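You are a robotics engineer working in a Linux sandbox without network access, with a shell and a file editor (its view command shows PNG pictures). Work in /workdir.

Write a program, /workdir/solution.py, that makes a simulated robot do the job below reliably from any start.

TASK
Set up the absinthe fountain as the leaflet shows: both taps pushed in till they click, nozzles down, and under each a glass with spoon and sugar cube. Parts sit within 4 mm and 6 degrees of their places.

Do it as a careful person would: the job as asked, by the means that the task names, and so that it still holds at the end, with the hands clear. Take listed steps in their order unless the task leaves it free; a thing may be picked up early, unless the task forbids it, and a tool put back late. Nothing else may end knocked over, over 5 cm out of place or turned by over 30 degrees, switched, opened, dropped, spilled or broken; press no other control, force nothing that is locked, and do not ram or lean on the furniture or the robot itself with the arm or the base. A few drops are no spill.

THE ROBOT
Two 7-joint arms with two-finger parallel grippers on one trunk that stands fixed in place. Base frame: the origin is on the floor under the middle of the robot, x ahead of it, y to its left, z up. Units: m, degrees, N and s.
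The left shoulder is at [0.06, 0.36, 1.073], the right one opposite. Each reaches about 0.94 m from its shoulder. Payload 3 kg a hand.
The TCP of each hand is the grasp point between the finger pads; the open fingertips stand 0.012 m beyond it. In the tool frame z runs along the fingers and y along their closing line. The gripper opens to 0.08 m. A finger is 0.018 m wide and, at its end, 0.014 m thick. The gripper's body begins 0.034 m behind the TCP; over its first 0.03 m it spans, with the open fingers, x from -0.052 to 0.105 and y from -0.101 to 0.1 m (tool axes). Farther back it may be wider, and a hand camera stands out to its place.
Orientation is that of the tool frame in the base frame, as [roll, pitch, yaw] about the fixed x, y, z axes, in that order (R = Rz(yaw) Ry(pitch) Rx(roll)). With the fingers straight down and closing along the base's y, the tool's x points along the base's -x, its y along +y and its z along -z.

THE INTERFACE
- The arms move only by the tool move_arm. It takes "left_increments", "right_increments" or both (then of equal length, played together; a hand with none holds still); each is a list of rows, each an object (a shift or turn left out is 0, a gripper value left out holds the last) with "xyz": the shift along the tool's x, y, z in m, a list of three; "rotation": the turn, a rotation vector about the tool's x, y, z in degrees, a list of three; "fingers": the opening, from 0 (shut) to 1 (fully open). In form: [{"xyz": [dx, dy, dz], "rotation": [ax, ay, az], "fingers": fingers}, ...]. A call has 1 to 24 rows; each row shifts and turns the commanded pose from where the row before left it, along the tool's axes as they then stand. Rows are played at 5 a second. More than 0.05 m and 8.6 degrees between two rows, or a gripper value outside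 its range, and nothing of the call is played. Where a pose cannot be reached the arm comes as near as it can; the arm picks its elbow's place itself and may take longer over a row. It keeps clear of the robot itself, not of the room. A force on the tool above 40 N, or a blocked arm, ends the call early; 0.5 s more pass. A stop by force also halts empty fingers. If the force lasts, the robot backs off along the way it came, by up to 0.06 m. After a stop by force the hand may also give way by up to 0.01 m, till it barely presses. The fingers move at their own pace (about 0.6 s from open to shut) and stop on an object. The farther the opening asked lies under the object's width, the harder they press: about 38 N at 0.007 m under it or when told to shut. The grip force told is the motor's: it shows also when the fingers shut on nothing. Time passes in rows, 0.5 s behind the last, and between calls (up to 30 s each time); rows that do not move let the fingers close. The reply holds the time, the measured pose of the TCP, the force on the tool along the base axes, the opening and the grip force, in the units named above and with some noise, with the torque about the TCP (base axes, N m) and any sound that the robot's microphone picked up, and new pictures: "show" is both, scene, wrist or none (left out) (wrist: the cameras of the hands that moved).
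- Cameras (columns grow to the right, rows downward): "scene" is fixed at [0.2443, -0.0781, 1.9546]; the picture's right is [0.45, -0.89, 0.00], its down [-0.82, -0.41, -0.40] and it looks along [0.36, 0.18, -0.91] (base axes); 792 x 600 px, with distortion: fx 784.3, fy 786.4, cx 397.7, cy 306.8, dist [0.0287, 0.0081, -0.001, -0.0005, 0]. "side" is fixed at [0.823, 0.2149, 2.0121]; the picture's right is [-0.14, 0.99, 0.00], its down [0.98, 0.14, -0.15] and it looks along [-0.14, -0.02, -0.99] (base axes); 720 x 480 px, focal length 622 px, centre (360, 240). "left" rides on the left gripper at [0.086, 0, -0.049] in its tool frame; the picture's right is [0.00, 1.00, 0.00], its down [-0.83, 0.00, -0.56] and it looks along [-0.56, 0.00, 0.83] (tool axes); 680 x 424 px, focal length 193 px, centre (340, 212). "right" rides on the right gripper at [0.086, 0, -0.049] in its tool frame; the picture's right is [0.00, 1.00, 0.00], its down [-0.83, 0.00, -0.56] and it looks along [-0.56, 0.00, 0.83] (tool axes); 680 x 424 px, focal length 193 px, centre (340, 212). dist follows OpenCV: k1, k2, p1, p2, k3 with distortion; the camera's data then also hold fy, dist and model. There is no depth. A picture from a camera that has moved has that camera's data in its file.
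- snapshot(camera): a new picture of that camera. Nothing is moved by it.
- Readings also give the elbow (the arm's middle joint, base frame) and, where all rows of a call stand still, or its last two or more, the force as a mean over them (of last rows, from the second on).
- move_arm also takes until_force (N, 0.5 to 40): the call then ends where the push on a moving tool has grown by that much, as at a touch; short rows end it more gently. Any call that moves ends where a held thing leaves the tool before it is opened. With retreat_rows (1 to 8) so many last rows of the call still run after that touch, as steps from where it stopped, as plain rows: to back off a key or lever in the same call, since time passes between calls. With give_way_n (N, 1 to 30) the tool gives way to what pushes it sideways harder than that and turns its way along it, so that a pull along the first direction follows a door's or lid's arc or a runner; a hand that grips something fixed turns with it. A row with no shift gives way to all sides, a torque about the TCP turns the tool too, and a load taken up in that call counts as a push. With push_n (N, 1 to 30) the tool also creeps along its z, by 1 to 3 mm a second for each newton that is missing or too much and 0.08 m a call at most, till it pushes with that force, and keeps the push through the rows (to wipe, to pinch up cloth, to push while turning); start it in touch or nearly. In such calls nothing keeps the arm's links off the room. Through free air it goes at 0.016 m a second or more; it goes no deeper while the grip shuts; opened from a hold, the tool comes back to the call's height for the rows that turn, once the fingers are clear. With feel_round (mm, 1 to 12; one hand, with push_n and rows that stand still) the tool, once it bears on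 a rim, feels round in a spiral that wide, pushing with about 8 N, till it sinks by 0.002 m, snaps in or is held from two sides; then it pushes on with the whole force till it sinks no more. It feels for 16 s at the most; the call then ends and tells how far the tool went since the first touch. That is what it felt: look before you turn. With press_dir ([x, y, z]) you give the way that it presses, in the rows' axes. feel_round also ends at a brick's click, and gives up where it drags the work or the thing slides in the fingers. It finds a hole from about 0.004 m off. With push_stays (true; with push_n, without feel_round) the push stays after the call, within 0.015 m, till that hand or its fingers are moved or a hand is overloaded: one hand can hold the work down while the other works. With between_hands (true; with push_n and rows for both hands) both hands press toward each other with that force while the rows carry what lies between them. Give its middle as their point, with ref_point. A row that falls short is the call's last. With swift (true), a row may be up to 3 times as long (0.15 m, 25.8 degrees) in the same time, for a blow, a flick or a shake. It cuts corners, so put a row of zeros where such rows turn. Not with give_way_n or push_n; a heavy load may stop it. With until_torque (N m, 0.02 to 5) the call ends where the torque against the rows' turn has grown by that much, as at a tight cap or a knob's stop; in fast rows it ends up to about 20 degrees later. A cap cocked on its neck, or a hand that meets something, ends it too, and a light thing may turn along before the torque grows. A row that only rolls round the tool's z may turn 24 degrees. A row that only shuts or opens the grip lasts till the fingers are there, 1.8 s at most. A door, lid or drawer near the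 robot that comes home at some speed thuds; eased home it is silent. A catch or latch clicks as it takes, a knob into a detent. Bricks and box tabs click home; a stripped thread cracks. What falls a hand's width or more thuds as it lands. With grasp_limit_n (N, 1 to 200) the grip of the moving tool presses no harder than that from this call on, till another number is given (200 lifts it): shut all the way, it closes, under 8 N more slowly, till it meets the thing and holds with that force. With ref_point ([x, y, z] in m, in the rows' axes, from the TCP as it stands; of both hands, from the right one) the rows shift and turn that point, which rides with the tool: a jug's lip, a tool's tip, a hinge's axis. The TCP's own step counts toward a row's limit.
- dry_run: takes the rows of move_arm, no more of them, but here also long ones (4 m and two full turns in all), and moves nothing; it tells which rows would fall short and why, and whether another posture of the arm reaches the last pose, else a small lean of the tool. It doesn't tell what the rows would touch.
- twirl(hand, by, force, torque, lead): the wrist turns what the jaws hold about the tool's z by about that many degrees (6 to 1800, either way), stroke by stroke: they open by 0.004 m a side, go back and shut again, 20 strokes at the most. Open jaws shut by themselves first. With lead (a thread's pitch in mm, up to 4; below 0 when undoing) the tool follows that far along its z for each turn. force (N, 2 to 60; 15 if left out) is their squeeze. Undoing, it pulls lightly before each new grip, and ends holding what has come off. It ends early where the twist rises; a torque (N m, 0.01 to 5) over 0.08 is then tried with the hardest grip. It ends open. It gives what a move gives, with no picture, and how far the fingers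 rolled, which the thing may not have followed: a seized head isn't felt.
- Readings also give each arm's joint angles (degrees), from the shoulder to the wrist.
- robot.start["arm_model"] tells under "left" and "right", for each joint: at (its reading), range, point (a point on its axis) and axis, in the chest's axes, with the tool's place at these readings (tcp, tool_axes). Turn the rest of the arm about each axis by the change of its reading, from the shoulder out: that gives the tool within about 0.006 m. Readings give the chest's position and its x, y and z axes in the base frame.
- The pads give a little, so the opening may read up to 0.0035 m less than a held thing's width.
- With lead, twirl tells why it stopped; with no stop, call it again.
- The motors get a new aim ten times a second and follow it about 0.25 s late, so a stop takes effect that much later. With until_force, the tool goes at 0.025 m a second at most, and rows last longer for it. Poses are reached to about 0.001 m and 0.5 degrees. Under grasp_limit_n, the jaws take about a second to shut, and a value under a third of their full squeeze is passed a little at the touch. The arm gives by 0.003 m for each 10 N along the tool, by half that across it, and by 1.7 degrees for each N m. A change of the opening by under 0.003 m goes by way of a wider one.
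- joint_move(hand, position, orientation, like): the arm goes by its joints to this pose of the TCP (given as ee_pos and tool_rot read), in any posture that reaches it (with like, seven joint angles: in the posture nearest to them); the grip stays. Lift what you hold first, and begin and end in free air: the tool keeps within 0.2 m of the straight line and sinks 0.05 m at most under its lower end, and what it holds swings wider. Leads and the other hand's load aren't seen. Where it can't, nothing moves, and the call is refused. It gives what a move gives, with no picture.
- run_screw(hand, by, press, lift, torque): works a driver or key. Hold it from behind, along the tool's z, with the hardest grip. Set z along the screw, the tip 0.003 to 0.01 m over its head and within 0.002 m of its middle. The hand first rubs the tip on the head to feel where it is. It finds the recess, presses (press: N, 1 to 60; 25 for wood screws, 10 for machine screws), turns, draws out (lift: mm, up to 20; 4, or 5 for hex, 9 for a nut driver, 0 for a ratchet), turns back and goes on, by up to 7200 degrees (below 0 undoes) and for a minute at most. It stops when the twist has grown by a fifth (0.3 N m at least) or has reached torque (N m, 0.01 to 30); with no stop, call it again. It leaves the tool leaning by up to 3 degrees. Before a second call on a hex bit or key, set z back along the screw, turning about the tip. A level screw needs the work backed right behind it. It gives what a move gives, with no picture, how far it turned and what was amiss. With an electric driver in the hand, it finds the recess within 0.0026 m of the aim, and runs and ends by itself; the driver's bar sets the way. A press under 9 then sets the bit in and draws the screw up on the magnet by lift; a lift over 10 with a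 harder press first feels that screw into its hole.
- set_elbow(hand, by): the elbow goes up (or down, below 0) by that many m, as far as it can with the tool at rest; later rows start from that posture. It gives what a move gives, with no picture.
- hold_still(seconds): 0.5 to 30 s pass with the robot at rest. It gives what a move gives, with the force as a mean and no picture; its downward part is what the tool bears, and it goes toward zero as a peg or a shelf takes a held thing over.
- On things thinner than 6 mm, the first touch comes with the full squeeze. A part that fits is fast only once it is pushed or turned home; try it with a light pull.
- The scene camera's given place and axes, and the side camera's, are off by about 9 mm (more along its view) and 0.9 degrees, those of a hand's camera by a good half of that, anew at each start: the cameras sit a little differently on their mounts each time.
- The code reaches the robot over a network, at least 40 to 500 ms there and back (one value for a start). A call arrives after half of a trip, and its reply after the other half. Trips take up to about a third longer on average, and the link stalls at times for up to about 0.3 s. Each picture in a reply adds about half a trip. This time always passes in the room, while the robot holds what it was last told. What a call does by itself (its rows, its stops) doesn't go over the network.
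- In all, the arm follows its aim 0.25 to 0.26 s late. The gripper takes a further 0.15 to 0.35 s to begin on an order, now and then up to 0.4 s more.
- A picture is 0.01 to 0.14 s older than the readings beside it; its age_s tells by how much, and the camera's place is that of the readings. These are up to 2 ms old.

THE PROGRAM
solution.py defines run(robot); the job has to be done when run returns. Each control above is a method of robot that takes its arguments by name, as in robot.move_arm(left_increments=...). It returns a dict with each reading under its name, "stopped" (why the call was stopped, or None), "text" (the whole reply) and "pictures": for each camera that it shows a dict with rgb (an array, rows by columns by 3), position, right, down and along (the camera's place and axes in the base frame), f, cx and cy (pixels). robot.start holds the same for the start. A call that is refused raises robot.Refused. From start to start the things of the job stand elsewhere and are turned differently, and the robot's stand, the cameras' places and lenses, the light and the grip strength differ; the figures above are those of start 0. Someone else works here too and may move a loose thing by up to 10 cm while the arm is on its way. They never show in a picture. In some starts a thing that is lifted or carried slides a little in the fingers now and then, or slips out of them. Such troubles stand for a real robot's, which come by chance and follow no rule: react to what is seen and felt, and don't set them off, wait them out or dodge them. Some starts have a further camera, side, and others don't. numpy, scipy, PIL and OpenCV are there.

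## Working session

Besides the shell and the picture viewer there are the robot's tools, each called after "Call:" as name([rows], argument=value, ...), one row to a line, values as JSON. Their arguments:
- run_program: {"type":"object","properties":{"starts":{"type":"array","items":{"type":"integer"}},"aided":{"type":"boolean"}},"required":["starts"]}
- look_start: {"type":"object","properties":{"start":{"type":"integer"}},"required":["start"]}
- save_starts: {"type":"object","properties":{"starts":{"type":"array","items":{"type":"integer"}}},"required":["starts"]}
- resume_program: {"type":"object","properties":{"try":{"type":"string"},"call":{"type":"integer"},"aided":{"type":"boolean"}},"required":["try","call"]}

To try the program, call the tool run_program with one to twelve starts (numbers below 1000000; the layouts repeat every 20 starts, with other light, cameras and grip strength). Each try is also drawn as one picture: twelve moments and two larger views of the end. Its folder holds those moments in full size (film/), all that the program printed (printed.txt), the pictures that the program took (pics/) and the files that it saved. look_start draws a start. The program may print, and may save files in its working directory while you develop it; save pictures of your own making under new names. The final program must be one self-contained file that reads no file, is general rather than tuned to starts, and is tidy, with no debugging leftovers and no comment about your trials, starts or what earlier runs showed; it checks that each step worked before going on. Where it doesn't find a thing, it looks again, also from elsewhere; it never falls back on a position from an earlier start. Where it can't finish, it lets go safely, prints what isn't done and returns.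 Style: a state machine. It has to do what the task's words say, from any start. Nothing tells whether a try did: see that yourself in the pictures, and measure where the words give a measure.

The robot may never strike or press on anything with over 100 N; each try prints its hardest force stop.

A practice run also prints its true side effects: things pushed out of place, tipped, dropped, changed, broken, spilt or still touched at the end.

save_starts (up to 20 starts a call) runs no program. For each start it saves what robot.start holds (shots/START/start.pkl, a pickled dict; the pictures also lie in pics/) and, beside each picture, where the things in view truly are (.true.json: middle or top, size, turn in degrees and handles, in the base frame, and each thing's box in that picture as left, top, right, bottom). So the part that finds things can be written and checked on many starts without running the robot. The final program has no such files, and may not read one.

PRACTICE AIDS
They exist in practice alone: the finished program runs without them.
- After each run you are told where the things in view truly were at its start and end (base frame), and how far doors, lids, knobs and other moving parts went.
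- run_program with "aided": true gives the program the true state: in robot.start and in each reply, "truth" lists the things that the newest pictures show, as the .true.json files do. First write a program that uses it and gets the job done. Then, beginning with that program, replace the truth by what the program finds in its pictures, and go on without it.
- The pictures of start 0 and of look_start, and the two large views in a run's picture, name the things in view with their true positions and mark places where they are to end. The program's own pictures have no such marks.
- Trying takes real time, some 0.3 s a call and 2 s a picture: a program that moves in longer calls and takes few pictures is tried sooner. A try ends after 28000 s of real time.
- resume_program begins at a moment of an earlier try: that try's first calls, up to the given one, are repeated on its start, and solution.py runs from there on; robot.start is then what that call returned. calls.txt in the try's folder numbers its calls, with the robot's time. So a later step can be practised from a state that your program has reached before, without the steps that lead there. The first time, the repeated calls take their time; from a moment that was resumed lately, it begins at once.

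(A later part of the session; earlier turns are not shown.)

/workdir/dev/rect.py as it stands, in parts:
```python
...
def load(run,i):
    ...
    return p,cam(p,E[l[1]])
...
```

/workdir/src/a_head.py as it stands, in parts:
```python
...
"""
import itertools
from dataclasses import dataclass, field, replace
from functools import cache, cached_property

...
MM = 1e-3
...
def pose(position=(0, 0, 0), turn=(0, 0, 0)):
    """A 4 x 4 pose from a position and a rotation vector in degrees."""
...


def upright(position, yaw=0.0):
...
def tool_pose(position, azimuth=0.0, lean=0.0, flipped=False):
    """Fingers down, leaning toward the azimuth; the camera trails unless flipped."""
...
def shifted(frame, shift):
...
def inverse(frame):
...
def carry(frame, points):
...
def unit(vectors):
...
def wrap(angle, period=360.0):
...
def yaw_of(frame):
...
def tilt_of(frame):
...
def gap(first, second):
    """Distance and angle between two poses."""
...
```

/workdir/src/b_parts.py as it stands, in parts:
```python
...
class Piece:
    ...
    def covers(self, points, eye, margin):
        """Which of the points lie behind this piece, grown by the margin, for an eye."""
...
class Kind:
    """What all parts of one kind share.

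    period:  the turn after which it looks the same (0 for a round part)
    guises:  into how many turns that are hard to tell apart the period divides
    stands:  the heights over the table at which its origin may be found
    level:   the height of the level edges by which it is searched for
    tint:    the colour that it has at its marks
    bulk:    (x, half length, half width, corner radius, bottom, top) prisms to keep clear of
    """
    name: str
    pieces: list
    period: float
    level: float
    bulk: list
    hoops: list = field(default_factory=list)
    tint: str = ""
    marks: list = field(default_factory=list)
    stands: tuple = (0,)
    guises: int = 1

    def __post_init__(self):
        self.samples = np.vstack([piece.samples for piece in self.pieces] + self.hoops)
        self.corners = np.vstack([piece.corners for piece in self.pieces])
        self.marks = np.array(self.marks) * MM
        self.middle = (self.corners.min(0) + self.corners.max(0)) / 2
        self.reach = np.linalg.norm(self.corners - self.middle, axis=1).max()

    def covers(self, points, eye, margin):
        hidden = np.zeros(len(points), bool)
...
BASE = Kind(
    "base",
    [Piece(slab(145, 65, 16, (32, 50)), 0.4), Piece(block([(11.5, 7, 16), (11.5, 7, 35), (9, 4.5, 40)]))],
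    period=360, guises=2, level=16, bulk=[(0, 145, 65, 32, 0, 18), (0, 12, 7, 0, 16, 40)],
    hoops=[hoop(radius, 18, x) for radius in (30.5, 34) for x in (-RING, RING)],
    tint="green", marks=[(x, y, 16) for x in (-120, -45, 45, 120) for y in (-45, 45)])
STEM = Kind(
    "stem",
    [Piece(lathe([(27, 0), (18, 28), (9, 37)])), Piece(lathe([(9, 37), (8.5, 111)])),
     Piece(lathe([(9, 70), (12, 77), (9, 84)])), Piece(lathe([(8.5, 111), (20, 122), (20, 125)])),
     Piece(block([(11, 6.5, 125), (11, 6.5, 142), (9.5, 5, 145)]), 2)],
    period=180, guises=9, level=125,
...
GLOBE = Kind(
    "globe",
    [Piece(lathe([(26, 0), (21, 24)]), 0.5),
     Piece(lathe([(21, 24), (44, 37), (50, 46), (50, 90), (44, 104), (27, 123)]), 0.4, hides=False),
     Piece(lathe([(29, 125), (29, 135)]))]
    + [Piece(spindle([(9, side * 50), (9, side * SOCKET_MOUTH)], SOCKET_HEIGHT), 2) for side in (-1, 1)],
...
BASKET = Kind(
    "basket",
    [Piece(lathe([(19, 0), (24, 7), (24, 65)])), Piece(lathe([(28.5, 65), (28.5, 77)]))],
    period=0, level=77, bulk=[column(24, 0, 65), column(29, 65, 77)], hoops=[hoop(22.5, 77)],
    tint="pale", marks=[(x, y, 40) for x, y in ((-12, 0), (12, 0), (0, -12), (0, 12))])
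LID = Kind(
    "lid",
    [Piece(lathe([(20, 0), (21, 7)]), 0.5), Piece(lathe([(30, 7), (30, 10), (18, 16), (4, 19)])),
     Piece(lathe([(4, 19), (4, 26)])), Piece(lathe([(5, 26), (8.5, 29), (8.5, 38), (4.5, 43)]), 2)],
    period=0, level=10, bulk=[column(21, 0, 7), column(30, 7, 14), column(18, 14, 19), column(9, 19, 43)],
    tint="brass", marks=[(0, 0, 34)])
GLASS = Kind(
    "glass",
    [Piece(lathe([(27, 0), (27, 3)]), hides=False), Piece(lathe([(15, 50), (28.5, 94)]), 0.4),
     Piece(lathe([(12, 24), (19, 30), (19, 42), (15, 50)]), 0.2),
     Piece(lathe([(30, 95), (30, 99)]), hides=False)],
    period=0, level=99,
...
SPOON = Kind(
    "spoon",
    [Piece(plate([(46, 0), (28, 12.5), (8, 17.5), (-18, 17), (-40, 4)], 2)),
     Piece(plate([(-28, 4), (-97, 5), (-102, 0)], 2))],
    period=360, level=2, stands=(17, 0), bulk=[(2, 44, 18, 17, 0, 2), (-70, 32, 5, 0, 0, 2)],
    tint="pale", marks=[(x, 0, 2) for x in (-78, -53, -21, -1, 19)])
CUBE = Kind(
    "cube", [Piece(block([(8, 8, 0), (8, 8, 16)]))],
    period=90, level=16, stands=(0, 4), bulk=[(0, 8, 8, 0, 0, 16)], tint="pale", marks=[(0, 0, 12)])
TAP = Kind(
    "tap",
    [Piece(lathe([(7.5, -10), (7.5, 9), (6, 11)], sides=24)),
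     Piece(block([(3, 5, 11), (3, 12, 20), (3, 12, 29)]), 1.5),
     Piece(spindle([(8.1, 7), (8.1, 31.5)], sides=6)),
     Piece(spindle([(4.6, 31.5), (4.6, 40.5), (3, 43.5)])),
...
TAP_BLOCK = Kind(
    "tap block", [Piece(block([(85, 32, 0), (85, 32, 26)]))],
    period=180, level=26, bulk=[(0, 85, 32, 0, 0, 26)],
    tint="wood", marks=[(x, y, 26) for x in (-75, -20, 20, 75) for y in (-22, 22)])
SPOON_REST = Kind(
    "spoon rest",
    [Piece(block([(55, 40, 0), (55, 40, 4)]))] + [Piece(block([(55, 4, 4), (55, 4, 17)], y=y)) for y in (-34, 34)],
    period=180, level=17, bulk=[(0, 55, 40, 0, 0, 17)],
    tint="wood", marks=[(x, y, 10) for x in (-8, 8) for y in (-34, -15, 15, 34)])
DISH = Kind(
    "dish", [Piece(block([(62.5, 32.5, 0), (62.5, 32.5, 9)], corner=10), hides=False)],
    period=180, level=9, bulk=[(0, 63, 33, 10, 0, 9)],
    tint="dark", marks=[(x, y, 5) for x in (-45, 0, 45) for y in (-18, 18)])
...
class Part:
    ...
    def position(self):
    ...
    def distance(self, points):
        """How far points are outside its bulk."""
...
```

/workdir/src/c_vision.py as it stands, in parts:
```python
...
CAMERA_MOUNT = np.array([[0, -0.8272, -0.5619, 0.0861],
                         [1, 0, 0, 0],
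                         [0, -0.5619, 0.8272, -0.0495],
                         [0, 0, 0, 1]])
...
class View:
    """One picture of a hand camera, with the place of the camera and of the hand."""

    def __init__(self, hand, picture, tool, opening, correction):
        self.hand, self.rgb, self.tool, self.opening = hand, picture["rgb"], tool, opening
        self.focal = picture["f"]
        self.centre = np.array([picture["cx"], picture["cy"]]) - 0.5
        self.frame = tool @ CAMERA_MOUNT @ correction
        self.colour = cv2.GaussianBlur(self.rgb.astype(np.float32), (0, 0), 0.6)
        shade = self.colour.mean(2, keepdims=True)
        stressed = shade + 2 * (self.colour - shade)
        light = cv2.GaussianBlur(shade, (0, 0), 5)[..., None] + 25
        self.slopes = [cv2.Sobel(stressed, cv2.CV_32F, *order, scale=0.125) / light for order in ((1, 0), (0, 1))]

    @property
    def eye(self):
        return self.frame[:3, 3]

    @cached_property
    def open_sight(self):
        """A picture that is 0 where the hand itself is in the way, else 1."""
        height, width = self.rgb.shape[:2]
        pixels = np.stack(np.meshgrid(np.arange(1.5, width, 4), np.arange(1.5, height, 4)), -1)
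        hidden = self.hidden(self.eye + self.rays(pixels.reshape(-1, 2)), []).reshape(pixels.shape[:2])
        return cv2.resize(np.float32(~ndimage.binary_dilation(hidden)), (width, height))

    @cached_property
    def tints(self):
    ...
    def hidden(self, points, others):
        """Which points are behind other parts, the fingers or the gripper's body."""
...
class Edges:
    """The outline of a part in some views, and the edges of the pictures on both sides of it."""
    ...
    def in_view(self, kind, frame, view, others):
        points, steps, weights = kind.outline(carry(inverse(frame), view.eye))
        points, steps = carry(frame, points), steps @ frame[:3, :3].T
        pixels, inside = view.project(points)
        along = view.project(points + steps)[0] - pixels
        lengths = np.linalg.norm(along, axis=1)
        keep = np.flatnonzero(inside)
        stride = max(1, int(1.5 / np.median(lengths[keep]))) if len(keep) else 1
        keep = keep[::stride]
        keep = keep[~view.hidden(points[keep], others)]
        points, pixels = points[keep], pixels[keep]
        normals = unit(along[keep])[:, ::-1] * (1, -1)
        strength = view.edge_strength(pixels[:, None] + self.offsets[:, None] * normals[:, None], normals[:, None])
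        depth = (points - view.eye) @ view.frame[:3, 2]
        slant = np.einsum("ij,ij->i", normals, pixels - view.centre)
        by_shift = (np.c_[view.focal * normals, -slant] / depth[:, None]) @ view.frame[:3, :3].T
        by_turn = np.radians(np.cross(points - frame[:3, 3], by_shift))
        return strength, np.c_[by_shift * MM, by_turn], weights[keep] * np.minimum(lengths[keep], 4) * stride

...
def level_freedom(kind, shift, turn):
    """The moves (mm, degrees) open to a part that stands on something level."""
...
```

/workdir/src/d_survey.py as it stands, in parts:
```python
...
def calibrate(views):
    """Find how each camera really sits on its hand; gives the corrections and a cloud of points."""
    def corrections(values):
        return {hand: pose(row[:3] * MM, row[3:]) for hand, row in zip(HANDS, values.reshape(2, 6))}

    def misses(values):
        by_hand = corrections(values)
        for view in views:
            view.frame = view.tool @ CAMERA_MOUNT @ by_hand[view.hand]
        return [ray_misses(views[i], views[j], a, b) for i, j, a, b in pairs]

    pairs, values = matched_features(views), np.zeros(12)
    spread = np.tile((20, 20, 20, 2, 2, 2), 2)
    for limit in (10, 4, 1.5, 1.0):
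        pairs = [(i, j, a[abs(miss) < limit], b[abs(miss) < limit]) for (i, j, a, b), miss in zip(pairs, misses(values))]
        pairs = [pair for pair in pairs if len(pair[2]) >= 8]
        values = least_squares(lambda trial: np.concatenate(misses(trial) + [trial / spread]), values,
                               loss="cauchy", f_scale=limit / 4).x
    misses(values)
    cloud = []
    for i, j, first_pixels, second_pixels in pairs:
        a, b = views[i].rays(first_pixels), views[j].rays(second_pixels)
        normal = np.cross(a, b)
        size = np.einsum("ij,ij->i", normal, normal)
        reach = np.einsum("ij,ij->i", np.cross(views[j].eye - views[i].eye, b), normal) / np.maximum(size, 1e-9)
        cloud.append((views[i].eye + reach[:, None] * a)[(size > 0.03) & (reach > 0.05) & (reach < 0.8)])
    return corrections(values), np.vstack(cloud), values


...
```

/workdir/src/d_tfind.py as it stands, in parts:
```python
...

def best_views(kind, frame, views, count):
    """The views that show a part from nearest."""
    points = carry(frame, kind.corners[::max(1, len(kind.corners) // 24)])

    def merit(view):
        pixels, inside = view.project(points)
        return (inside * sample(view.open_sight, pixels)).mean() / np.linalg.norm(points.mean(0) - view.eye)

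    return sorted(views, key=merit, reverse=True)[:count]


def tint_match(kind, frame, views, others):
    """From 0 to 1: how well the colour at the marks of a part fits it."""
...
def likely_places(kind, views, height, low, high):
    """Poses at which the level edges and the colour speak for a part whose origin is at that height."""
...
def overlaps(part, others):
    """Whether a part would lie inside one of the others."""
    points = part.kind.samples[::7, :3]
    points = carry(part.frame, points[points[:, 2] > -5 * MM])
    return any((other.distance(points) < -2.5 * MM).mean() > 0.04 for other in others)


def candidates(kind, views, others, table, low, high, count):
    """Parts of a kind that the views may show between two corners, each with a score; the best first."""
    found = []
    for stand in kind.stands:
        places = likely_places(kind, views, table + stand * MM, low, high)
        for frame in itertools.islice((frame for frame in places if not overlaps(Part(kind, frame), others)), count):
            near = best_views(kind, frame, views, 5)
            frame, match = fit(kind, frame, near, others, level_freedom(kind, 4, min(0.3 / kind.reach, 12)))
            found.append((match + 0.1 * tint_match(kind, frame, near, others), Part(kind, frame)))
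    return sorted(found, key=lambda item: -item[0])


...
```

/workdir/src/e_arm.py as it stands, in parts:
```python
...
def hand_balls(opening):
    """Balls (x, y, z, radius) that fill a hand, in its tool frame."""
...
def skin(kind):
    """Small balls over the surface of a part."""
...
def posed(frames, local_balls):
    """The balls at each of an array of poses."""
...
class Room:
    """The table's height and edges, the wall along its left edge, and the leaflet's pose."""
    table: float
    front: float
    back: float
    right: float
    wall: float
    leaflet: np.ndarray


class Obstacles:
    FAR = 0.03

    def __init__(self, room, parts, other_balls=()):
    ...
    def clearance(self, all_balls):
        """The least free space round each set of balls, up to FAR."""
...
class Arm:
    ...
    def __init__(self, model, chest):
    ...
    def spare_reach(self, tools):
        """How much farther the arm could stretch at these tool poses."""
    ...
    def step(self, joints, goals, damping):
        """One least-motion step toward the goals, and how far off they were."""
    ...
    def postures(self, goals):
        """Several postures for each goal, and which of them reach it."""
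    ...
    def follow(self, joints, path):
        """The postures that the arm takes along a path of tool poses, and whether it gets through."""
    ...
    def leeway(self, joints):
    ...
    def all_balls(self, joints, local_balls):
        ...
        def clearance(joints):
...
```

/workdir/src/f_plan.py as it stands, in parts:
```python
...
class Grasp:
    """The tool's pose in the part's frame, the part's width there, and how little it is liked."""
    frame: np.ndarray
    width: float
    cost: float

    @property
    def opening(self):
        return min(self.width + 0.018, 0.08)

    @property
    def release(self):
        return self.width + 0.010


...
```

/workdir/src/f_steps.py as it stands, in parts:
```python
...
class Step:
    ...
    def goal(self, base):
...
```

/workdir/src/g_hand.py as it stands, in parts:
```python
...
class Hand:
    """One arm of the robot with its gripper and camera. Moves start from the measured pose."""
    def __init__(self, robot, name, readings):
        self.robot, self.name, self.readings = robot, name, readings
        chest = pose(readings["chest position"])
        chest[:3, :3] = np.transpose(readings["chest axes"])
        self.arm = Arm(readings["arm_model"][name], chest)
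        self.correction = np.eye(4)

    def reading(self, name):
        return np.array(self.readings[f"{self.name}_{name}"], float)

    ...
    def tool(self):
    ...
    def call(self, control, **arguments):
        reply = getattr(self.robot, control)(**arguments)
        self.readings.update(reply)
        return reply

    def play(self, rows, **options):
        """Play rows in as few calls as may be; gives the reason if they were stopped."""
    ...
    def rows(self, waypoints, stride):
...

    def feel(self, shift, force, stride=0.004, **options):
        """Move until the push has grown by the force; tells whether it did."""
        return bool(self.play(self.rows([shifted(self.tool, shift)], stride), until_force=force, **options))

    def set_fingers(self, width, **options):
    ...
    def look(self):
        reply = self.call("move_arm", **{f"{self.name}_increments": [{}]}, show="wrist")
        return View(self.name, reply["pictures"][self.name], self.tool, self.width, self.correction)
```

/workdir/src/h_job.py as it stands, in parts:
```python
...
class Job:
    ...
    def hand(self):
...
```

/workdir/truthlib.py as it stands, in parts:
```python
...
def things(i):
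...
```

```bash
cd /workdir; python3 - <<'E'
s=open('src/a_head.py').read()
s=s.replace("import itertools\n","import copy\nimport itertools\n").replace("from functools","from enum import Enum\nfrom functools")
open('src/a_head.py','w').write(s)

s=open('src/c_vision.py').read()
s=s.replace('''    def __init__(self, hand, picture, tool, opening, correction):
        self.hand, self.rgb, self.tool, self.opening = hand, picture["rgb"], tool, opening
''','''    def __init__(self, hand, picture, tool, opening, correction, load=None):
        self.hand, self.rgb, self.tool, self.opening, self.load = hand, picture["rgb"], tool, opening, load
''')
s=s.replace('''    @cached_property
    def open_sight''','''    def moved_to(self, tool):
        """The same camera on the hand at another pose, to tell what it would see."""
        view, change = copy.copy(self), tool @ inverse(self.tool)
        view.tool, view.frame = tool, change @ self.frame
        view.load = self.load and Part(self.load.kind, change @ self.load.frame)
        return view

    @cached_property
    def open_sight''')
s=s.replace('''        keep = keep[~view.hidden(points[keep], others)]
''','''        load = [view.load] if view.load and view.load.kind is not kind else []
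        keep = keep[~view.hidden(points[keep], [*others, *load])]
''')
open('src/c_vision.py','w').write(s)

s=open('src/d_tfind.py').read()
i=s.index("def candidates(")
s=s[:i]+'''def best_part(kind, views, others, table, low, high):
    """The likeliest part of a kind, besides the others, that the views show between two corners; or None."""
    def refined(frame, count, shift):
        near = best_views(kind, frame, views, count)
        frame, match = fit(kind, frame, near, others, level_freedom(kind, shift, min(0.3 / kind.reach, 12)))
        return match + 0.1 * tint_match(kind, frame, near, others), frame

    found = [(0, None)]
    for stand in kind.stands:
        places = likely_places(kind, views, table + stand * MM, low, high)
        found += [refined(frame, 5, 4)
                  for frame in itertools.islice((frame for frame in places if not overlaps(Part(kind, frame), others)), 5)]
    score, frame = max(found, key=lambda item: item[0])
    if score < kind.convincing:
        return None
    guises = [refined(frame @ upright((0, 0, 0), turn), 6, 2) for turn in np.arange(kind.guises) * kind.period / kind.guises]
    return Part(kind, max(guises, key=lambda item: item[0])[1])
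'''
s=s.replace('''    return any((other.distance(points) < -2.5 * MM).mean() > 0.04 for other in others)
''','''    return any((other.distance(points) < -2.5 * MM).mean() > 0.04
               or (other.kind is part.kind and gap(other.frame, part.frame)[0] < 0.6 * part.kind.reach + 6 * MM)
               for other in others)
''')
s=s.replace('''def best_views(''','''LEAST_MATCH = 0.17


def best_views(''')
s+="\n\n"
open('src/d_tfind.py','w').write(s)

s=open('src/b_parts.py').read()
s=s.replace("    guises: int = 1\n","    guises: int = 1\n    convincing: float = 0.24\n")
s=s.replace('''    tint:    the colour''','''    convincing: the score from which a find is believed
    tint:    the colour''')
s=s.replace("period=360, guises=2,","period=360, guises=2, convincing=0.29,")
s=s.replace("stands=(17, 0),","stands=(17, 0), convincing=0.38,").replace("stands=(0, 4),","stands=(0, 4), convincing=0.38,")
s=s.replace("period=180, level=26,","period=180, level=26, convincing=0.37,")
open('src/b_parts.py','w').write(s)

s=open('src/e_arm.py').read()
s=s.replace('''    leaflet: np.ndarray

''','''    leaflet: np.ndarray

    def corners(self):
        return np.array([self.front - 0.02, self.right]), np.array([self.back + 0.02, self.wall])

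''')
open('src/e_arm.py','w').write(s)

s=open('src/g_hand.py').read()
s=s.replace('''        self.correction = np.eye(4)
''','''        self.correction = np.eye(4)
        self.load, self.held = None, np.eye(4)      # the part in the fingers, and its pose in the tool frame
        self.sounds = []
''')
s=s.replace('''        self.readings.update(reply)
''','''        self.readings.update(reply)
        self.sounds += [line for line in reply["text"].splitlines() if line.startswith("heard")]
''')
s=s.replace('''    def feel(self, shift, force, stride=0.004, **options):
        """Move until the push has grown by the force; tells whether it did."""
        return bool(self.play(self.rows([shifted(self.tool, shift)], stride), until_force=force, **options))
''','''    def feel(self, goal, force, stride):
        """Move toward a pose until the push has grown by the force; tells whether it did."""
        return bool(self.play(self.rows([goal], stride), until_force=force))
''')
s=s.replace('''        return View(self.name, reply["pictures"][self.name], self.tool, self.width, self.correction)
''','''        load = self.load and Part(self.load.kind, self.tool @ self.held)
        return View(self.name, reply["pictures"][self.name], self.tool, self.width, self.correction, load)
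''')
s=s.rstrip('\n')+'''


def vantages(hand, view, part, obstacles):
    """Free poses near a hand's own from which it would see most of a part, each unlike those before it."""
    directions = unit(np.array([step for step in itertools.product((-1, 0, 1), (-1, 0, 1), (0, 1)) if any(step)]))
    start, shifts = hand.tool, 0.04 * directions
    ways = shifted(np.tile(start, (len(shifts), 4, 1, 1)), shifts[:, None] * np.linspace(0.25, 1, 4)[:, None])
    body = np.vstack([hand_balls(hand.width)] + [posed(hand.held, skin(hand.load.kind))] if hand.load else [hand_balls(hand.width)])
    wanted = min(obstacles.clearance(posed(start, body)[None])[0] - 0.5 * MM, 8 * MM)
    _, through = hand.arm.follow(np.tile(hand.joints, (len(ways), 1)), ways.transpose(1, 0, 2, 3))
    free = through & (obstacles.clearance(posed(ways, body)).min(1) > wanted) & (hand.arm.spare_reach(ways[:, -1]) > 4 * MM)
    others = [other for other in obstacles.parts if other is not part]
    merits = {k: Edges(part.kind, part.frame, [view.moved_to(ways[k, -1])], others, 1).weights.sum() for k in np.flatnonzero(free)}
    chosen = []
    for k in sorted(merits, key=merits.get, reverse=True):
        if all(directions[k] @ directions[other] < 0.4 for other in chosen):
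            chosen.append(k)
    return ways[chosen, -1]


def viewpoints(planner, point, count):
    """Hands and postures from which a point on the table is seen from several sides, high over loose things."""
    tools = np.array([tool_pose(point, azimuth, lean) @ pose((-0.05, 0, -height / np.cos(np.radians(lean))))
                      for azimuth in range(-120, 121, 30) for lean in (0, 20, 40) for height in (0.17, 0.22)])
    eyes = carry_all = (tools @ CAMERA_MOUNT)[:, :3, 3]
    marks = point + np.array([(x, y, 0.02) for x in (-0.07, 0, 0.07) for y in (-0.07, 0, 0.07)])
    tall = [part for part in planner.parts if part.placed]
    blind = np.array([np.any([part.kind.covers(carry(inverse(part.frame), marks), carry(inverse(part.frame), eye), 5 * MM)
                              for part in tall] + [np.zeros(len(marks))], axis=0).mean() for eye in eyes])
    options = []
    for name, arm in planner.arms.items():
        obstacles = planner.obstacles(name)
        joints, reached = arm.postures(tools)
        for k, seed in zip(*np.nonzero(reached & (arm.leeway(joints) > 8))):
            if obstacles.clearance(arm.all_balls(joints[k, seed][None], hand_balls(0.08)))[0] > 0.025:
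                cost = (3 * blind[k] + 5 * np.linalg.norm(eyes[k] - point) + np.abs(joints[k, seed, [2, 4, 6]]).sum() / 400
                        + 2 * np.linalg.norm(eyes[k, :2] - arm.shoulder[:2]))
                options.append((cost, name, k, joints[k, seed]))
    chosen = []
    while options and len(chosen) < count:
        chosen.append(min(options, key=lambda option: option[0]))
        options = [option for option in options if np.linalg.norm(eyes[option[2]] - eyes[chosen[-1][2]]) > 0.09]
    return sorted(((name, posture) for _, name, _, posture in chosen), key=lambda item: item[0])


'''
s=s.replace("eyes = carry_all = ","eyes = ")
s=s.replace('''    body = np.vstack([hand_balls(hand.width)] + [posed(hand.held, skin(hand.load.kind))] if hand.load else [hand_balls(hand.width)])
''','''    body = hand_balls(hand.width)
    if hand.load:
        body = np.vstack([body, posed(hand.held, skin(hand.load.kind))])
''')
open('src/g_hand.py','w').write(s)
s=open('src/f_plan.py').read()
s=s.replace('''    cost: float

    @property
    def target''','''    cost: float

    def __post_init__(self):
        self.origin = self.part.frame

    @property
    def target''')
open('src/f_plan.py','w').write(s)
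E
cat > dev/spy.py <<'E'

# ---- development spy
import pickle,time,traceback,sys
np.set_printoptions(precision=1,suppress=True,linewidth=200)
KIND={'fountain base':BASE,'fountain stem':STEM,'fountain globe':GLOBE,'ice basket':BASKET,'fountain lid':LID,'absinthe glass':GLASS,'absinthe spoon':SPOON,'sugar cube':CUBE,'fountain tap':TAP,'tap block':TAP_BLOCK,'spoon rest':SPOON_REST,'sugar dish':DISH}
def from_truth(t):
    k=KIND[t['name']];c=np.array(t['centre'],float);yaw=t['yaw']
    if k is SPOON: return Part(k,upright([c[0],c[1],t['foot_top_z'][0]],yaw+180)@pose((.028,0,0)))
    if k is TAP: return Part(k,upright([c[0],c[1],t['foot_top_z'][0]+.030],yaw+90)@pose((-.018,0,0)))
    return Part(k,upright([c[0],c[1],t['foot_top_z'][0]],yaw))
def desc(p):
    t=p.part.frame@p.grasp.frame;u=p.target@p.grasp.frame
    az=lambda t:np.degrees(np.arctan2(-t[1,0],-t[0,0]))
    n=p.goal.step.name if p.goal.step else '~'+p.part.kind.name
    return f"{n}@{p.part.position[0]:.2f},{p.part.position[1]:.2f}>{p.target[0,3]:.2f},{p.target[1,3]:.2f}:{p.hand[0].upper()}{180-tilt_of(t):.0f}({az(t):.0f}>{az(u):.0f}){p.cost:.1f}"
LOG=[];SPY={'state':'','job':None,'truth':[],'calls':0};TR=open('trace.txt','w')
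def note(*a): print(*a,file=TR,flush=True)
def err(kind,frame):
    T=[t for t in SPY['truth'] if KIND.get(t['name']) is kind and 'size' in t]
    if not T: return ''
    t=min(T,key=lambda t:np.linalg.norm(from_truth(t).position-frame[:3,3]));q=from_truth(t)
    a=wrap(yaw_of(frame)-yaw_of(q.frame),kind.period) if kind.period else 0
    return f"err{(frame[:3,3]-q.position)*1e3} yaw{a:.1f} tilt{t['tilt']}"
_call=Hand.call
def call(self,control,**a):
    r=_call(self,control,**a);SPY['calls']+=1
    if r.get('truth') and r.get('pictures'): SPY['truth']=r['truth']
    odd=[l for l in r['text'].split('\n') if l.startswith('heard')]
    if r['stopped'] or odd: note('     stop' if r['stopped'] else '     ',SPY['calls'],str(r['stopped'])[:110],odd,self.reading('force'))
    return r
Hand.call=call
_look=Hand.look
def look(self):
    v=_look(self);J=SPY['job']
    LOG.append(dict(state=SPY['state'],move=J.moves,call=SPY['calls'],hand=self.name,png=cv2.imencode('.png',v.rgb)[1].tobytes(),f=v.focal,centre=v.centre,tool=v.tool,opening=v.opening,
      correction=self.correction,load=v.load and (v.load.kind.name,v.load.frame),truth=SPY['truth'],parts=[(p.kind.name,p.frame,p.placed) for p in J.parts if p is not self.load],
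      part=J.plan and (J.plan.part.kind.name,J.plan.part.frame),step=J.plan and J.plan.goal.step and J.plan.goal.step.name))
    if v.load: note('     held',v.load.kind.name,'w%.1f'%(v.opening*1e3),err(v.load.kind,v.load.frame))
    return v
Hand.look=look
_measure=Job.measure
def measure(self,part,views,shift,turn):
    global fit
    before=part.frame;keep=fit;M=[]
    def fit(*a,**k):
        r=keep(*a,**k);M.append(r[1]);return r
    try: ok=_measure(self,part,views,shift,turn)
    finally: fit=keep
    note('     measure',part.kind.name,len(views),'m%.2f'%M[-1],'d',(part.position-before[:3,3])*1e3,'%.1f'%wrap(yaw_of(part.frame)-yaw_of(before)),err(part.kind,part.frame))
    return ok
Job.measure=measure
_lower=Job.lower
def lower(self,tool):
    r=_lower(self,tool);note('     lower %.1f'%(r*1e3));return r
Job.lower=lower
_force=Hand.force
def force(self):
    r=_force(self);J=SPY['job'];note('     force',r,J.plan and self.load and (inverse(J.plan.goal.frame)@self.tool@self.held)[:3,3]*1e3);return r
Hand.force=force
def spy(name):
    f=getattr(Job,name)
    def g(self):
        SPY['state']=name;SPY['job']=self;t=time.process_time();c=SPY['calls']
        if name in('search','recover','finish','inspect','survey','push_home'): note('  ',name,c)
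        try: r=f(self)
        except Setback as e: note('   SETBACK',name,e);raise
        if name=='plan_next' and r is State.APPROACH: note(self.moves,desc(self.plan),'call',c,'t%.0f'%self.hand.readings['t'],'cpu%.0f'%(time.process_time()-t))
        if name=='find': note('found',len(self.parts),'cpu%.0f'%(time.process_time()-t),self.room)
        return r
    setattr(Job,name,g)
for s in State:
    if s is not State.DONE: spy(s.name.lower())
_run=run
def run(robot):
    try: _run(robot)
    except Exception: traceback.print_exc(file=sys.stdout);note(traceback.format_exc())
    finally: pickle.dump(LOG,open('log.pkl','wb'));note('cpu',time.process_time(),'calls',SPY['calls'])
E
cat src/*.py dev/spy.py > solution.py; python3 -c "import solution"; rm -f trace.txt; cat /tmp/f2 | tail -4
```

```text
13 [70] stem:L0(-68>-94)2.1 glob:L0(-55>-34)2.3 bask:L0(-147>-154)2.5 lid:L12(71>71)2.2 rgla:R36(76>86)1.7 LEFT GLASS!! lspo:L10(-9>-4)3.7 rspo:L10(-9>-4)3.0 rcub:R24(31>86)3.7 lcub:L48(100>86)7.5 ltap:L30(2>-94)2.9 rtap:L24(2>86)2.9 t336
14 [16] stem:L0(-74>-83)1.9 glob:L0(-81>-158)2.9 bask:L0(-60>-53)2.8 lid:L0(68>67)2.0 rgla:R36(60>67)3.2 lgla:L36(-43>-53)3.6 lspo:L10(-0>7)3.5 rspo:L10(-0>7)3.0 lcub:L24(-114>-83)4.1 rcub:R48(-97>-83)4.6 ltap:L24(-8>-83)2.8 rtap:R44(-8>97)5.1 t26
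15 [-12] base@0.80,0.27:L0(90>84)1.1 ~gla@0.56,0.13:R12(15>9)1.6 ~gla@0.65,0.10:R12(17>24)1.1 ~gla@0.56,0.22:L0(-141>-141)1.2 ~cub@0.56,-0.11:L12(-176>174)2.4 stem:L0(-169>-96)2.6 glob:L0(-39>24)2.9 bask:L0(4>9)3.0 lid:L24(79>69)2.4 rgla:L36(54>54)2.3 lgla:L36(-66>-66)3.0 lspo:L10(13>-6)3.8 rspo:L10(13>-6)3.2 lcub:L24(-96>-96)4.3 RIGHT CUBE!! rtap:L24(18>84)2.9 ltap:L24(18>-96)3.0 t72
```

Call:
run_program(starts=[0,4], aided=true)

```text
start 0: the program ran to its end; ended at 58 s after 32 calls; force stops 0; side effects: none; picture: runs/020_start0/film.png
truly, at the start (base frame, m): fountain base middle [0.762, 0.231, 0.76], turned -95.0 degrees; fountain stem middle [0.896, 0.593, 0.812], turned 95.0 degrees; fountain globe middle [0.755, 0.482, 0.807], turned -126.0 degrees; ice basket middle [0.625, 0.391, 0.778], turned -50.0 degrees; fountain lid middle [0.735, 0.641, 0.761], turned -140.0 degrees; absinthe glass middle [0.84, -0.005, 0.789], turned 127.0 degrees; absinthe spoon middle [0.592, -0.004, 0.758], turned -166.0 degrees; sugar cube middle [0.786, -0.123, 0.748], turned -98.0 degrees; absinthe glass middle [0.891, -0.174, 0.789], turned 45.0 degrees; absinthe spoon middle [0.608, -0.068, 0.758], turned -166.0 degrees; sugar cube middle [0.569, -0.207, 0.748], turned -106.0 degrees; fountain tap middle [0.626, 0.228, 0.776], turned -93.0 degrees; fountain tap middle [0.62, 0.128, 0.776], turned -93.0 degrees; tap block middle [0.623, 0.178, 0.753], turned -93.0 degrees
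truly, at the end (base frame, m): fountain base middle [0.762, 0.231, 0.76], turned -95.0 degrees; fountain stem middle [0.896, 0.593, 0.812], turned 95.0 degrees; fountain globe middle [0.755, 0.482, 0.807], turned -126.0 degrees; ice basket middle [0.625, 0.391, 0.778], turned -50.0 degrees; fountain lid middle [0.735, 0.641, 0.761], turned -140.0 degrees; absinthe glass middle [0.84, -0.005, 0.789], turned 127.0 degrees; absinthe spoon middle [0.592, -0.004, 0.758], turned -166.0 degrees; sugar cube middle [0.786, -0.123, 0.748], turned -98.0 degrees; absinthe glass middle [0.891, -0.174, 0.789], turned 45.0 degrees; absinthe spoon middle [0.608, -0.068, 0.758], turned -166.0 degrees; sugar cube middle [0.569, -0.207, 0.748], turned -106.0 degrees; fountain tap middle [0.626, 0.228, 0.776], turned -93.0 degrees; fountain tap middle [0.62, 0.128, 0.776], turned -93.0 degrees; tap block middle [0.623, 0.178, 0.753], turned -93.0 degrees; sugar dish middle [0.642, -0.165, 0.744], turned 9.0 degrees
Traceback (most recent call last):
  File "solution.py", line 1967, in run
    try: _run(robot)
         ~~~~^^^^^^^
  File "solution.py", line 1892, in run
    Job(robot).run()
    ~~~~~~~~~~~~~~^^
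  File "solution.py", line 1568, in run
    state = getattr(self, state.name.lower())()
  File "solution.py", line 1957, in g
    try: r=f(self)
           ~^^^^^^
  File "solution.py", line 1694, in survey
    corrections, cloud = calibrate(self.views)
    ^^^^^^^^^^^^^^^^^^
ValueError: too many values to unpack (expected 2)

start 4: the program ran to its end; ended at 56 s after 32 calls; force stops 0; side effects: none; picture: runs/020_start4/film.png
truly, at the start (base frame, m): fountain base middle [0.75, 0.165, 0.76], turned -91.0 degrees; fountain stem middle [0.57, 0.392, 0.812], turned -131.0 degrees; fountain globe middle [0.695, 0.438, 0.807], turned 50.0 degrees; ice basket middle [0.619, 0.583, 0.778], turned 26.0 degrees; fountain lid middle [0.795, 0.572, 0.761], turned -140.0 degrees; absinthe glass middle [0.727, -0.273, 0.789], turned 125.0 degrees; absinthe spoon middle [0.742, -0.034, 0.758], turned -170.0 degrees; sugar cube middle [0.593, -0.032, 0.748], turned 154.0 degrees; absinthe glass middle [0.881, -0.157, 0.789], turned -81.0 degrees; absinthe spoon middle [0.754, -0.099, 0.758], turned -170.0 degrees; sugar cube middle [0.849, 0.087, 0.748], turned -151.0 degrees; fountain tap middle [0.594, 0.215, 0.776], turned -89.0 degrees; fountain tap middle [0.596, 0.115, 0.776], turned -89.0 degrees; tap block middle [0.595, 0.165, 0.753], turned -89.0 degrees; sugar dish middle [0.66, -0.185, 0.744], turned 0.0 degrees; spoon rest middle [0.759, -0.065, 0.748], turned -80.0 degrees
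truly, at the end (base frame, m): fountain base middle [0.75, 0.165, 0.76], turned -91.0 degrees; fountain stem middle [0.57, 0.392, 0.812], turned -131.0 degrees; fountain globe middle [0.695, 0.438, 0.807], turned 50.0 degrees; ice basket middle [0.619, 0.583, 0.778], turned 26.0 degrees; fountain lid middle [0.795, 0.572, 0.761], turned -140.0 degrees; absinthe glass middle [0.727, -0.273, 0.789], turned 125.0 degrees; absinthe spoon middle [0.742, -0.034, 0.758], turned -170.0 degrees; sugar cube middle [0.593, -0.032, 0.748], turned 154.0 degrees; absinthe glass middle [0.881, -0.157, 0.789], turned -81.0 degrees; absinthe spoon middle [0.754, -0.099, 0.758], turned -170.0 degrees; sugar cube middle [0.849, 0.087, 0.748], turned -151.0 degrees; fountain tap middle [0.594, 0.215, 0.776], turned -89.0 degrees; fountain tap middle [0.596, 0.115, 0.776], turned -89.0 degrees; tap block middle [0.595, 0.165, 0.753], turned -89.0 degrees; sugar dish middle [0.66, -0.185, 0.744], turned 0.0 degrees
truly, parts that move: back bar lamp switch rocker turns from -7 (shut) to 7 (open) degrees: 7 at the start, 7 to 7 on the way, 7 at the end
Traceback (most recent call last):
  File "solution.py", line 1967, in run
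    try: _run(robot)
         ~~~~^^^^^^^
  File "solution.py", line 1892, in run
    Job(robot).run()
    ~~~~~~~~~~~~~~^^
  File "solution.py", line 1568, in run
    state = getattr(self, state.name.lower())()
  File "solution.py", line 1957, in g
    try: r=f(self)
           ~^^^^^^
  File "solution.py", line 1694, in survey
    corrections, cloud = calibrate(self.views)
    ^^^^^^^^^^^^^^^^^^
ValueError: too many values to unpack (expected 2)
```

```bash
cd /workdir; sed -i 's/return corrections(values), np.vstack(cloud), values/return corrections(values), np.vstack(cloud)/' src/d_survey.py; cat src/*.py dev/spy.py > solution.py; python3 -m pyflakes solution.py 2>&1 | head; tail -4 /tmp/f2
```

```text
python3.13: No module named pyflakes
13 [70] stem:L0(-68>-94)2.1 glob:L0(-55>-34)2.3 bask:L0(-147>-154)2.5 lid:L12(71>71)2.2 rgla:R36(76>86)1.7 LEFT GLASS!! lspo:L10(-9>-4)3.7 rspo:L10(-9>-4)3.0 rcub:R24(31>86)3.7 lcub:L48(100>86)7.5 ltap:L30(2>-94)2.9 rtap:L24(2>86)2.9 t336
14 [16] stem:L0(-74>-83)1.9 glob:L0(-81>-158)2.9 bask:L0(-60>-53)2.8 lid:L0(68>67)2.0 rgla:R36(60>67)3.2 lgla:L36(-43>-53)3.6 lspo:L10(-0>7)3.5 rspo:L10(-0>7)3.0 lcub:L24(-114>-83)4.1 rcub:R48(-97>-83)4.6 ltap:L24(-8>-83)2.8 rtap:R44(-8>97)5.1 t26
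15 [-12] base@0.80,0.27:L0(90>84)1.1 ~gla@0.56,0.13:R12(15>9)1.6 ~gla@0.65,0.10:R12(17>24)1.1 ~gla@0.56,0.22:L0(-141>-141)1.2 ~cub@0.56,-0.11:L12(-176>174)2.4 stem:L0(-169>-96)2.6 glob:L0(-39>24)2.9 bask:L0(4>9)3.0 lid:L24(79>69)2.4 rgla:L36(54>54)2.3 lgla:L36(-66>-66)3.0 lspo:L10(13>-6)3.8 rspo:L10(13>-6)3.2 lcub:L24(-96>-96)4.3 RIGHT CUBE!! rtap:L24(18>84)2.9 ltap:L24(18>-96)3.0 t72
16 [61] stem:L0(83>84)1.8 glob:L12(5>-21)2.5 bask:L12(-27>-21)2.9 lid:L12(-53>-51)1.9 rgla:R36(90>84)1.7 LEFT GLASS!! lspo:L10(19>-6)3.8 rspo:L10(19>-6)3.3 rcub:R36(62>84)3.8 lcub:L24(-80>-96)4.3 rtap:R24(15>84)2.8 ltap:L24(15>-96)3.1 t503
```

Call:
run_program(starts=[0], aided=true)

```text
start 0: the program ran to its end; ended at 663 s after 365 calls; force stops 0; side effects: none; picture: runs/021_start0/film.png
truly, at the start (base frame, m): fountain base middle [0.762, 0.231, 0.76], turned -95.0 degrees; fountain stem middle [0.896, 0.593, 0.812], turned 95.0 degrees; fountain globe middle [0.755, 0.482, 0.807], turned -126.0 degrees; ice basket middle [0.625, 0.391, 0.778], turned -50.0 degrees; fountain lid middle [0.735, 0.641, 0.761], turned -140.0 degrees; absinthe glass middle [0.84, -0.005, 0.789], turned 127.0 degrees; absinthe spoon middle [0.592, -0.004, 0.758], turned -166.0 degrees; sugar cube middle [0.786, -0.123, 0.748], turned -98.0 degrees; absinthe glass middle [0.891, -0.174, 0.789], turned 45.0 degrees; absinthe spoon middle [0.608, -0.068, 0.758], turned -166.0 degrees; sugar cube middle [0.569, -0.207, 0.748], turned -106.0 degrees; fountain tap middle [0.626, 0.228, 0.776], turned -93.0 degrees; fountain tap middle [0.62, 0.128, 0.776], turned -93.0 degrees; tap block middle [0.623, 0.178, 0.753], turned -93.0 degrees
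truly, at the end (base frame, m): fountain base middle [0.762, 0.231, 0.76], turned -95.0 degrees; fountain stem middle [0.762, 0.231, 0.828], turned 86.0 degrees; fountain globe middle [0.762, 0.231, 0.948], turned -95.0 degrees; ice basket middle [0.762, 0.231, 0.989], turned -56.0 degrees; fountain lid middle [0.762, 0.23, 1.041], turned -146.0 degrees; absinthe glass middle [0.84, -0.005, 0.789], turned 127.0 degrees; absinthe spoon middle [0.592, -0.004, 0.758], turned -166.0 degrees; sugar cube middle [0.786, -0.123, 0.748], turned -98.0 degrees; absinthe glass middle [0.754, 0.135, 0.805], turned 55.0 degrees; absinthe spoon middle [0.608, -0.068, 0.758], turned -166.0 degrees; sugar cube middle [0.569, -0.207, 0.748], turned -106.0 degrees; fountain tap middle [0.626, 0.228, 0.776], turned -93.0 degrees; fountain tap middle [0.62, 0.128, 0.776], turned -93.0 degrees; tap block middle [0.623, 0.178, 0.753], turned -93.0 degrees; sugar dish middle [0.642, -0.165, 0.744], turned 9.0 degrees
Setback in GRIP: the stem is not in the fingers.
Setback in GRIP: the stem is not in the fingers.
Setback in GRIP: the stem is not in the fingers.
Setback in APPROACH: the left arm could not take its posture (it found no way there; nothing moved).
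The stem was not found again.
Not done: left glass, left spoon, right spoon, left cube, right cube, left tap, right tap.
```

```bash
cd /workdir; cat runs/021_start0/trace.txt | cut -c1-200; tail -3 /tmp/f2
```

```text
   survey 0
found 16 cpu71 Room(table=np.float64(0.7397333522666469), front=0.5114972591400146, back=np.float64(0.9117216868535891), right=-0.27949637174606323, wall=0.7300106883049011, leaflet=array([[ 0.5, -0. 
       [ 0. ,  1. , -0. ,  0.2],
       [ 0.9,  0. ,  0.5,  0.9],
       [ 0. ,  0. ,  0. ,  1. ]]))
1 stem@0.90,0.59>0.76,0.23:L36(2>-5)2.9 call 32 t56 cpu2
     measure stem 2 m0.44 d [-0.9 -0.5  0. ] 3.0 err[-0.2 -0.4 -0.3] yaw-0.2 tilt0
   SETBACK grip the stem is not in the fingers
   recover 49
   search 51
2 stem@0.90,0.59>0.76,0.23:L36(-178>175)3.4 call 59 t124 cpu2
     measure stem 2 m0.45 d [0.2 0.4 0. ] 2.0 err[ 0.1  0.2 -0.3] yaw-0.8 tilt0
   SETBACK grip the stem is not in the fingers
   recover 85
   search 87
3 stem@0.90,0.59>0.76,0.23:L48(2>-5)3.5 call 100 t191 cpu2
     measure stem 2 m0.42 d [-0.5 -0.1  0. ] 1.7 err[-0.3 -0.2 -0.3] yaw-0.9 tilt0
   SETBACK grip the stem is not in the fingers
   recover 116
   search 118
4 stem@0.90,0.59>0.76,0.23:L36(18>10)3.6 call 127 t236 cpu2
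     measure stem 2 m0.41 d [-0.8 -0.3  0. ] 0.7 err[-0.9 -0.4 -0.3] yaw-0.9 tilt0
     held stem w39.6 err[-1.  -0.3 -0.3] yaw-0.9 tilt0
     held stem w39.6 err[-0.4 -0.2 -0.3] yaw-0.4 tilt0
     held stem w39.6 err[-0.2 -0.3  0.2] yaw-0.4 tilt0
     measure base 2 m0.34 d [-0.2 -0.6  0. ] -0.0 err[ 0.6 -1.  -0.3] yaw0.3 tilt0
     stop 156 stopped in row 24 (left hand): the force on the tool changed by as much as was asked; the commanded pose now l [] [ 0.   1.2 -3.2]
     lower 0.4
     measure stem 2 m0.44 d [0.  0.4 0. ] 0.1 err[ 0.6 -0.6 -0.3] yaw-0.7 tilt0
5 globe@0.76,0.48>0.76,0.23:L0(-81>-50)2.6 call 162 t298 cpu1
     measure globe 2 m0.34 d [-1.1  0.3  0. ] 0.3 err[-1.1  0.3 -0.3] yaw0.8 tilt0
     held globe w58.3 err[-0.4  0.2 -0.3] yaw0.6 tilt0
     held globe w58.3 err[-0.  -0.2  0.6] yaw0.3 tilt1
     held globe w58.3 err[ 0.4 -0.1  0.7] yaw0.3 tilt1
     measure stem 2 m0.27 d [-0.5 -0.1  0. ] -0.6 err[ 0.1 -0.7 -0.3] yaw-1.3 tilt0
     stop 191 stopped in row 24 (left hand): the force on the tool changed by as much as was asked; the commanded pose now l [] [-0.1 -0.2 -1.4]
     lower 0.1
     measure globe 2 m0.36 d [-0.   0.4  0. ] 0.2 err[ 0.1 -0.3 -0.3] yaw-0.0 tilt0
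6 basket@0.63,0.39>0.76,0.23:L0(-165>-170)2.2 call 197 t357 cpu2
     measure basket 2 m0.46 d [0.2 0.3 0. ] 0.0 err[ 0.6  0.3 -0.3] yaw0.0 tilt0
     held basket w57.2 err[ 0.8 -0.2 -0.2] yaw0.0 tilt0
     held basket w57.2 err[ 0.3 -0.2  0. ] yaw0.0 tilt0
     held basket w57.2 err[ 0.8 -0.3 -0.2] yaw0.0 tilt0
     measure globe 2 m0.32 d [0.3 0.3 0. ] -0.8 err[ 0.4 -0.  -0.3] yaw-0.8 tilt0
     stop 231 stopped in row 5 (left hand): the force on the tool changed by as much as was asked; the commanded pose now li [] [ 0.4 -0.8  0.7]
     lower 0.1
     measure basket 2 m0.44 d [ 0.7 -0.2  0. ] 0.0 err[ 0.1  0.7 -0.3] yaw0.0 tilt0
7 lid@0.74,0.64>0.76,0.23:L0(60>54)2.1 call 237 t426 cpu2
     measure lid 2 m0.46 d [-0.9 -0.7  0. ] 0.0 err[-0.3  0.8 -0.3] yaw0.0 tilt0
     held lid w17.0 err[ 0.3  0.1 -0.3] yaw0.0 tilt0
     held lid w17.0 err[-0.1  0.   0.4] yaw0.0 tilt0
     held lid w17.0 err[0.4 0.2 0.2] yaw0.0 tilt0
     measure basket 2 m0.41 d [-0.5 -1.   0. ] 0.0 err[-0.4 -0.3 -0.3] yaw0.0 tilt0
     stop 268 stopped in row 16 (left hand): the force on the tool changed by as much as was asked; the commanded pose now l [] [-0.4  0.2  1. ]
     lower -0.8
     measure lid 2 m0.56 d [ 0.1 -0.   0. ] 0.0 err[ 0.7 -0.3  0.7] yaw0.0 tilt0
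8 right glass@0.89,-0.17>0.75,0.13:R36(45>55)3.0 call 274 t488 cpu8
     measure glass 2 m0.27 d [1.4 0.5 0. ] 0.0 err[ 0.5  0.1 -0.3] yaw0.0 tilt0
     held glass w58.2 err[ 0.5  0.2 -0.3] yaw0.0 tilt0
     held glass w58.2 err[ 0.2 -0.1  0.1] yaw0.0 tilt0
     held glass w58.2 err[ 0.  -0.1 -0.4] yaw0.0 tilt0
     measure base 2 m0.30 d [0.3 1.6 0. ] -0.2 err[ 0.9  0.5 -0.3] yaw0.1 tilt0
     stop 305 stopped in row 13 (right hand): the force on the tool changed by as much as was asked; the commanded pose now  [] [ 0.5 -0.2  0.5]
     lower 0.2
     measure glass 2 m0.34 d [-2.1 -1.4  0. ] 0.0 err[-1.5 -1.5 -0.3] yaw0.0 tilt0
9 left glass@0.84,-0.00>0.77,0.33:L36(-30>-65)3.8 call 311 t555 cpu3
   SETBACK approach the left arm could not take its posture (it found no way there; nothing moved)
   recover 316
   search 318
     measure base 3 m0.36 d [ 0.1 -1.5  0. ] 0.3 err[ 1.  -0.9 -0.3] yaw0.4 tilt0
     measure tap block 3 m0.49 d [-0.3 -0.2  0. ] 0.1 err[ 0.2 -0.4 -0.3] yaw-0.5 tilt0
   finish 362
cpu 152.750206799 calls 364
17 [48] stem:L36(26>-3)2.7 glob:L12(-86>-18)2.9 bask:L24(-0>-3)3.2 lid:L12(-39>-33)2.1 rgla:R36(71>72)1.7 ~gla@0.56,-0.04:R12(3>-3)1.9 lgla:L36(-63>-63)3.0 lspo:L10(3>-3)3.6 rspo:L10(3>-3)3.0 rcub:R24(71>87)3.3 ~cub@0.56,-0.04:R12(86>87)2.2 lcub:L24(-93>-93)4.4 ltap:L24(9>-93)2.9 rtap:R24(9>87)3.0 t52
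18 [-73] base@0.80,0.14:L0(-90>84)2.8 stem:L0(-34>-96)2.5 glob:L12(-108>-21)3.1 bask:L12(-20>-21)2.8 lid:L12(61>9)2.7 rgla:R36(18>54)3.6 lgla:L48(-43>-36)4.8 lspo:L10(3>-6)3.7 rspo:L10(3>-6)3.1 rcub:R48(-119>-96)4.1 ~cub@0.56,0.17:R24(8>-6)3.2 lcub:L24(-96>-96)3.8 ltap:L30(-24>-96)2.8 rtap:R30(-24>84)3.5 t47
19 [50] ~cub@0.56,-0.04:R0(135>92)2.6 stem:L0(-12>-88)2.4 glob:L0(-153>-148)2.6 bask:L12(7>2)2.9 lid:L12(61>47)2.4 rgla:R36(60>62)1.8 ~gla@0.62,0.02:R0(51>47)1.0 lgla:L36(-58>-58)3.0 lspo:L10(-6>2)3.6 rspo:L10(-6>2)3.0 rcub:R24(44>92)3.8 lcub:L24(-88>-88)3.9 rtap:R24(25>92)2.8 ltap:L18(25>-88)3.1 t80
```

```bash
cd /workdir; sed -n 308,322p runs/021_start0/calls.txt; ls -la --time-style=full-iso runs/021_start0 | head; ls -la --time-style=full-iso runs/020_start0 | head -5; ls -la --time-style=full-iso runs/021_start0/pics | sed -n '4,6p;$p'
```

```text
308 550.4 s move_arm
309 552.4 s move_arm
310 553.4 s move_arm
311 555.1 s move_arm
312 559.5 s move_arm
313 561.7 s joint_move
314 563.8 s joint_move
315 565.8 s joint_move
316 567.7 s joint_move
317 568.9 s move_arm
318 570.6 s move_arm
319 574.1 s joint_move
320 575.8 s joint_move
321 577.6 s joint_move
322 578.5 s move_arm
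total 28292
drwxr-xr-x  4 agent agent     4096 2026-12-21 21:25:42.719308394 +0000 .
drwxr-xr-x 33 agent agent     4096 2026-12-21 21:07:32.583320403 +0000 ..
-rw-r--r--  1 agent agent     7681 1970-01-01 00:00:00.000000000 +0000 calls.txt
drwxr-xr-x  2 agent agent     4096 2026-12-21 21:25:42.539308396 +0000 film
-rw-r--r--  1 agent agent  1501728 1970-01-01 00:00:00.000000000 +0000 film.png
-rw-r--r--  1 agent agent 27332211 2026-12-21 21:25:04.239308818 +0000 log.pkl
drwxr-xr-x  2 agent agent     4096 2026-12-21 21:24:53.115983176 +0000 pics
-rw-r--r--  1 agent agent      369 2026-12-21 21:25:04.175308819 +0000 printed.txt
-rw-r--r--  1 agent agent    95579 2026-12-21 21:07:32.589242230 +0000 solution.py
total 6824
drwxr-xr-x  4 agent agent    4096 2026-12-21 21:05:46.787321568 +0000 .
drwxr-xr-x 33 agent agent    4096 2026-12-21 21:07:32.583320403 +0000 ..
-rw-r--r--  1 agent agent     593 1970-01-01 00:00:00.000000000 +0000 calls.txt
drwxr-xr-x  2 agent agent    4096 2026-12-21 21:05:46.767321569 +0000 film
-rw-r--r-- 1 agent agent    189 1970-01-01 00:00:00.000000000 +0000 000_left.json
-rw-r--r-- 1 agent agent 347379 1970-01-01 00:00:00.000000000 +0000 000_left.png
-rw-r--r-- 1 agent agent    198 1970-01-01 00:00:00.000000000 +0000 000_right.json
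-rw-r--r-- 1 agent agent 313662 1970-01-01 00:00:00.000000000 +0000 409_left.png
```

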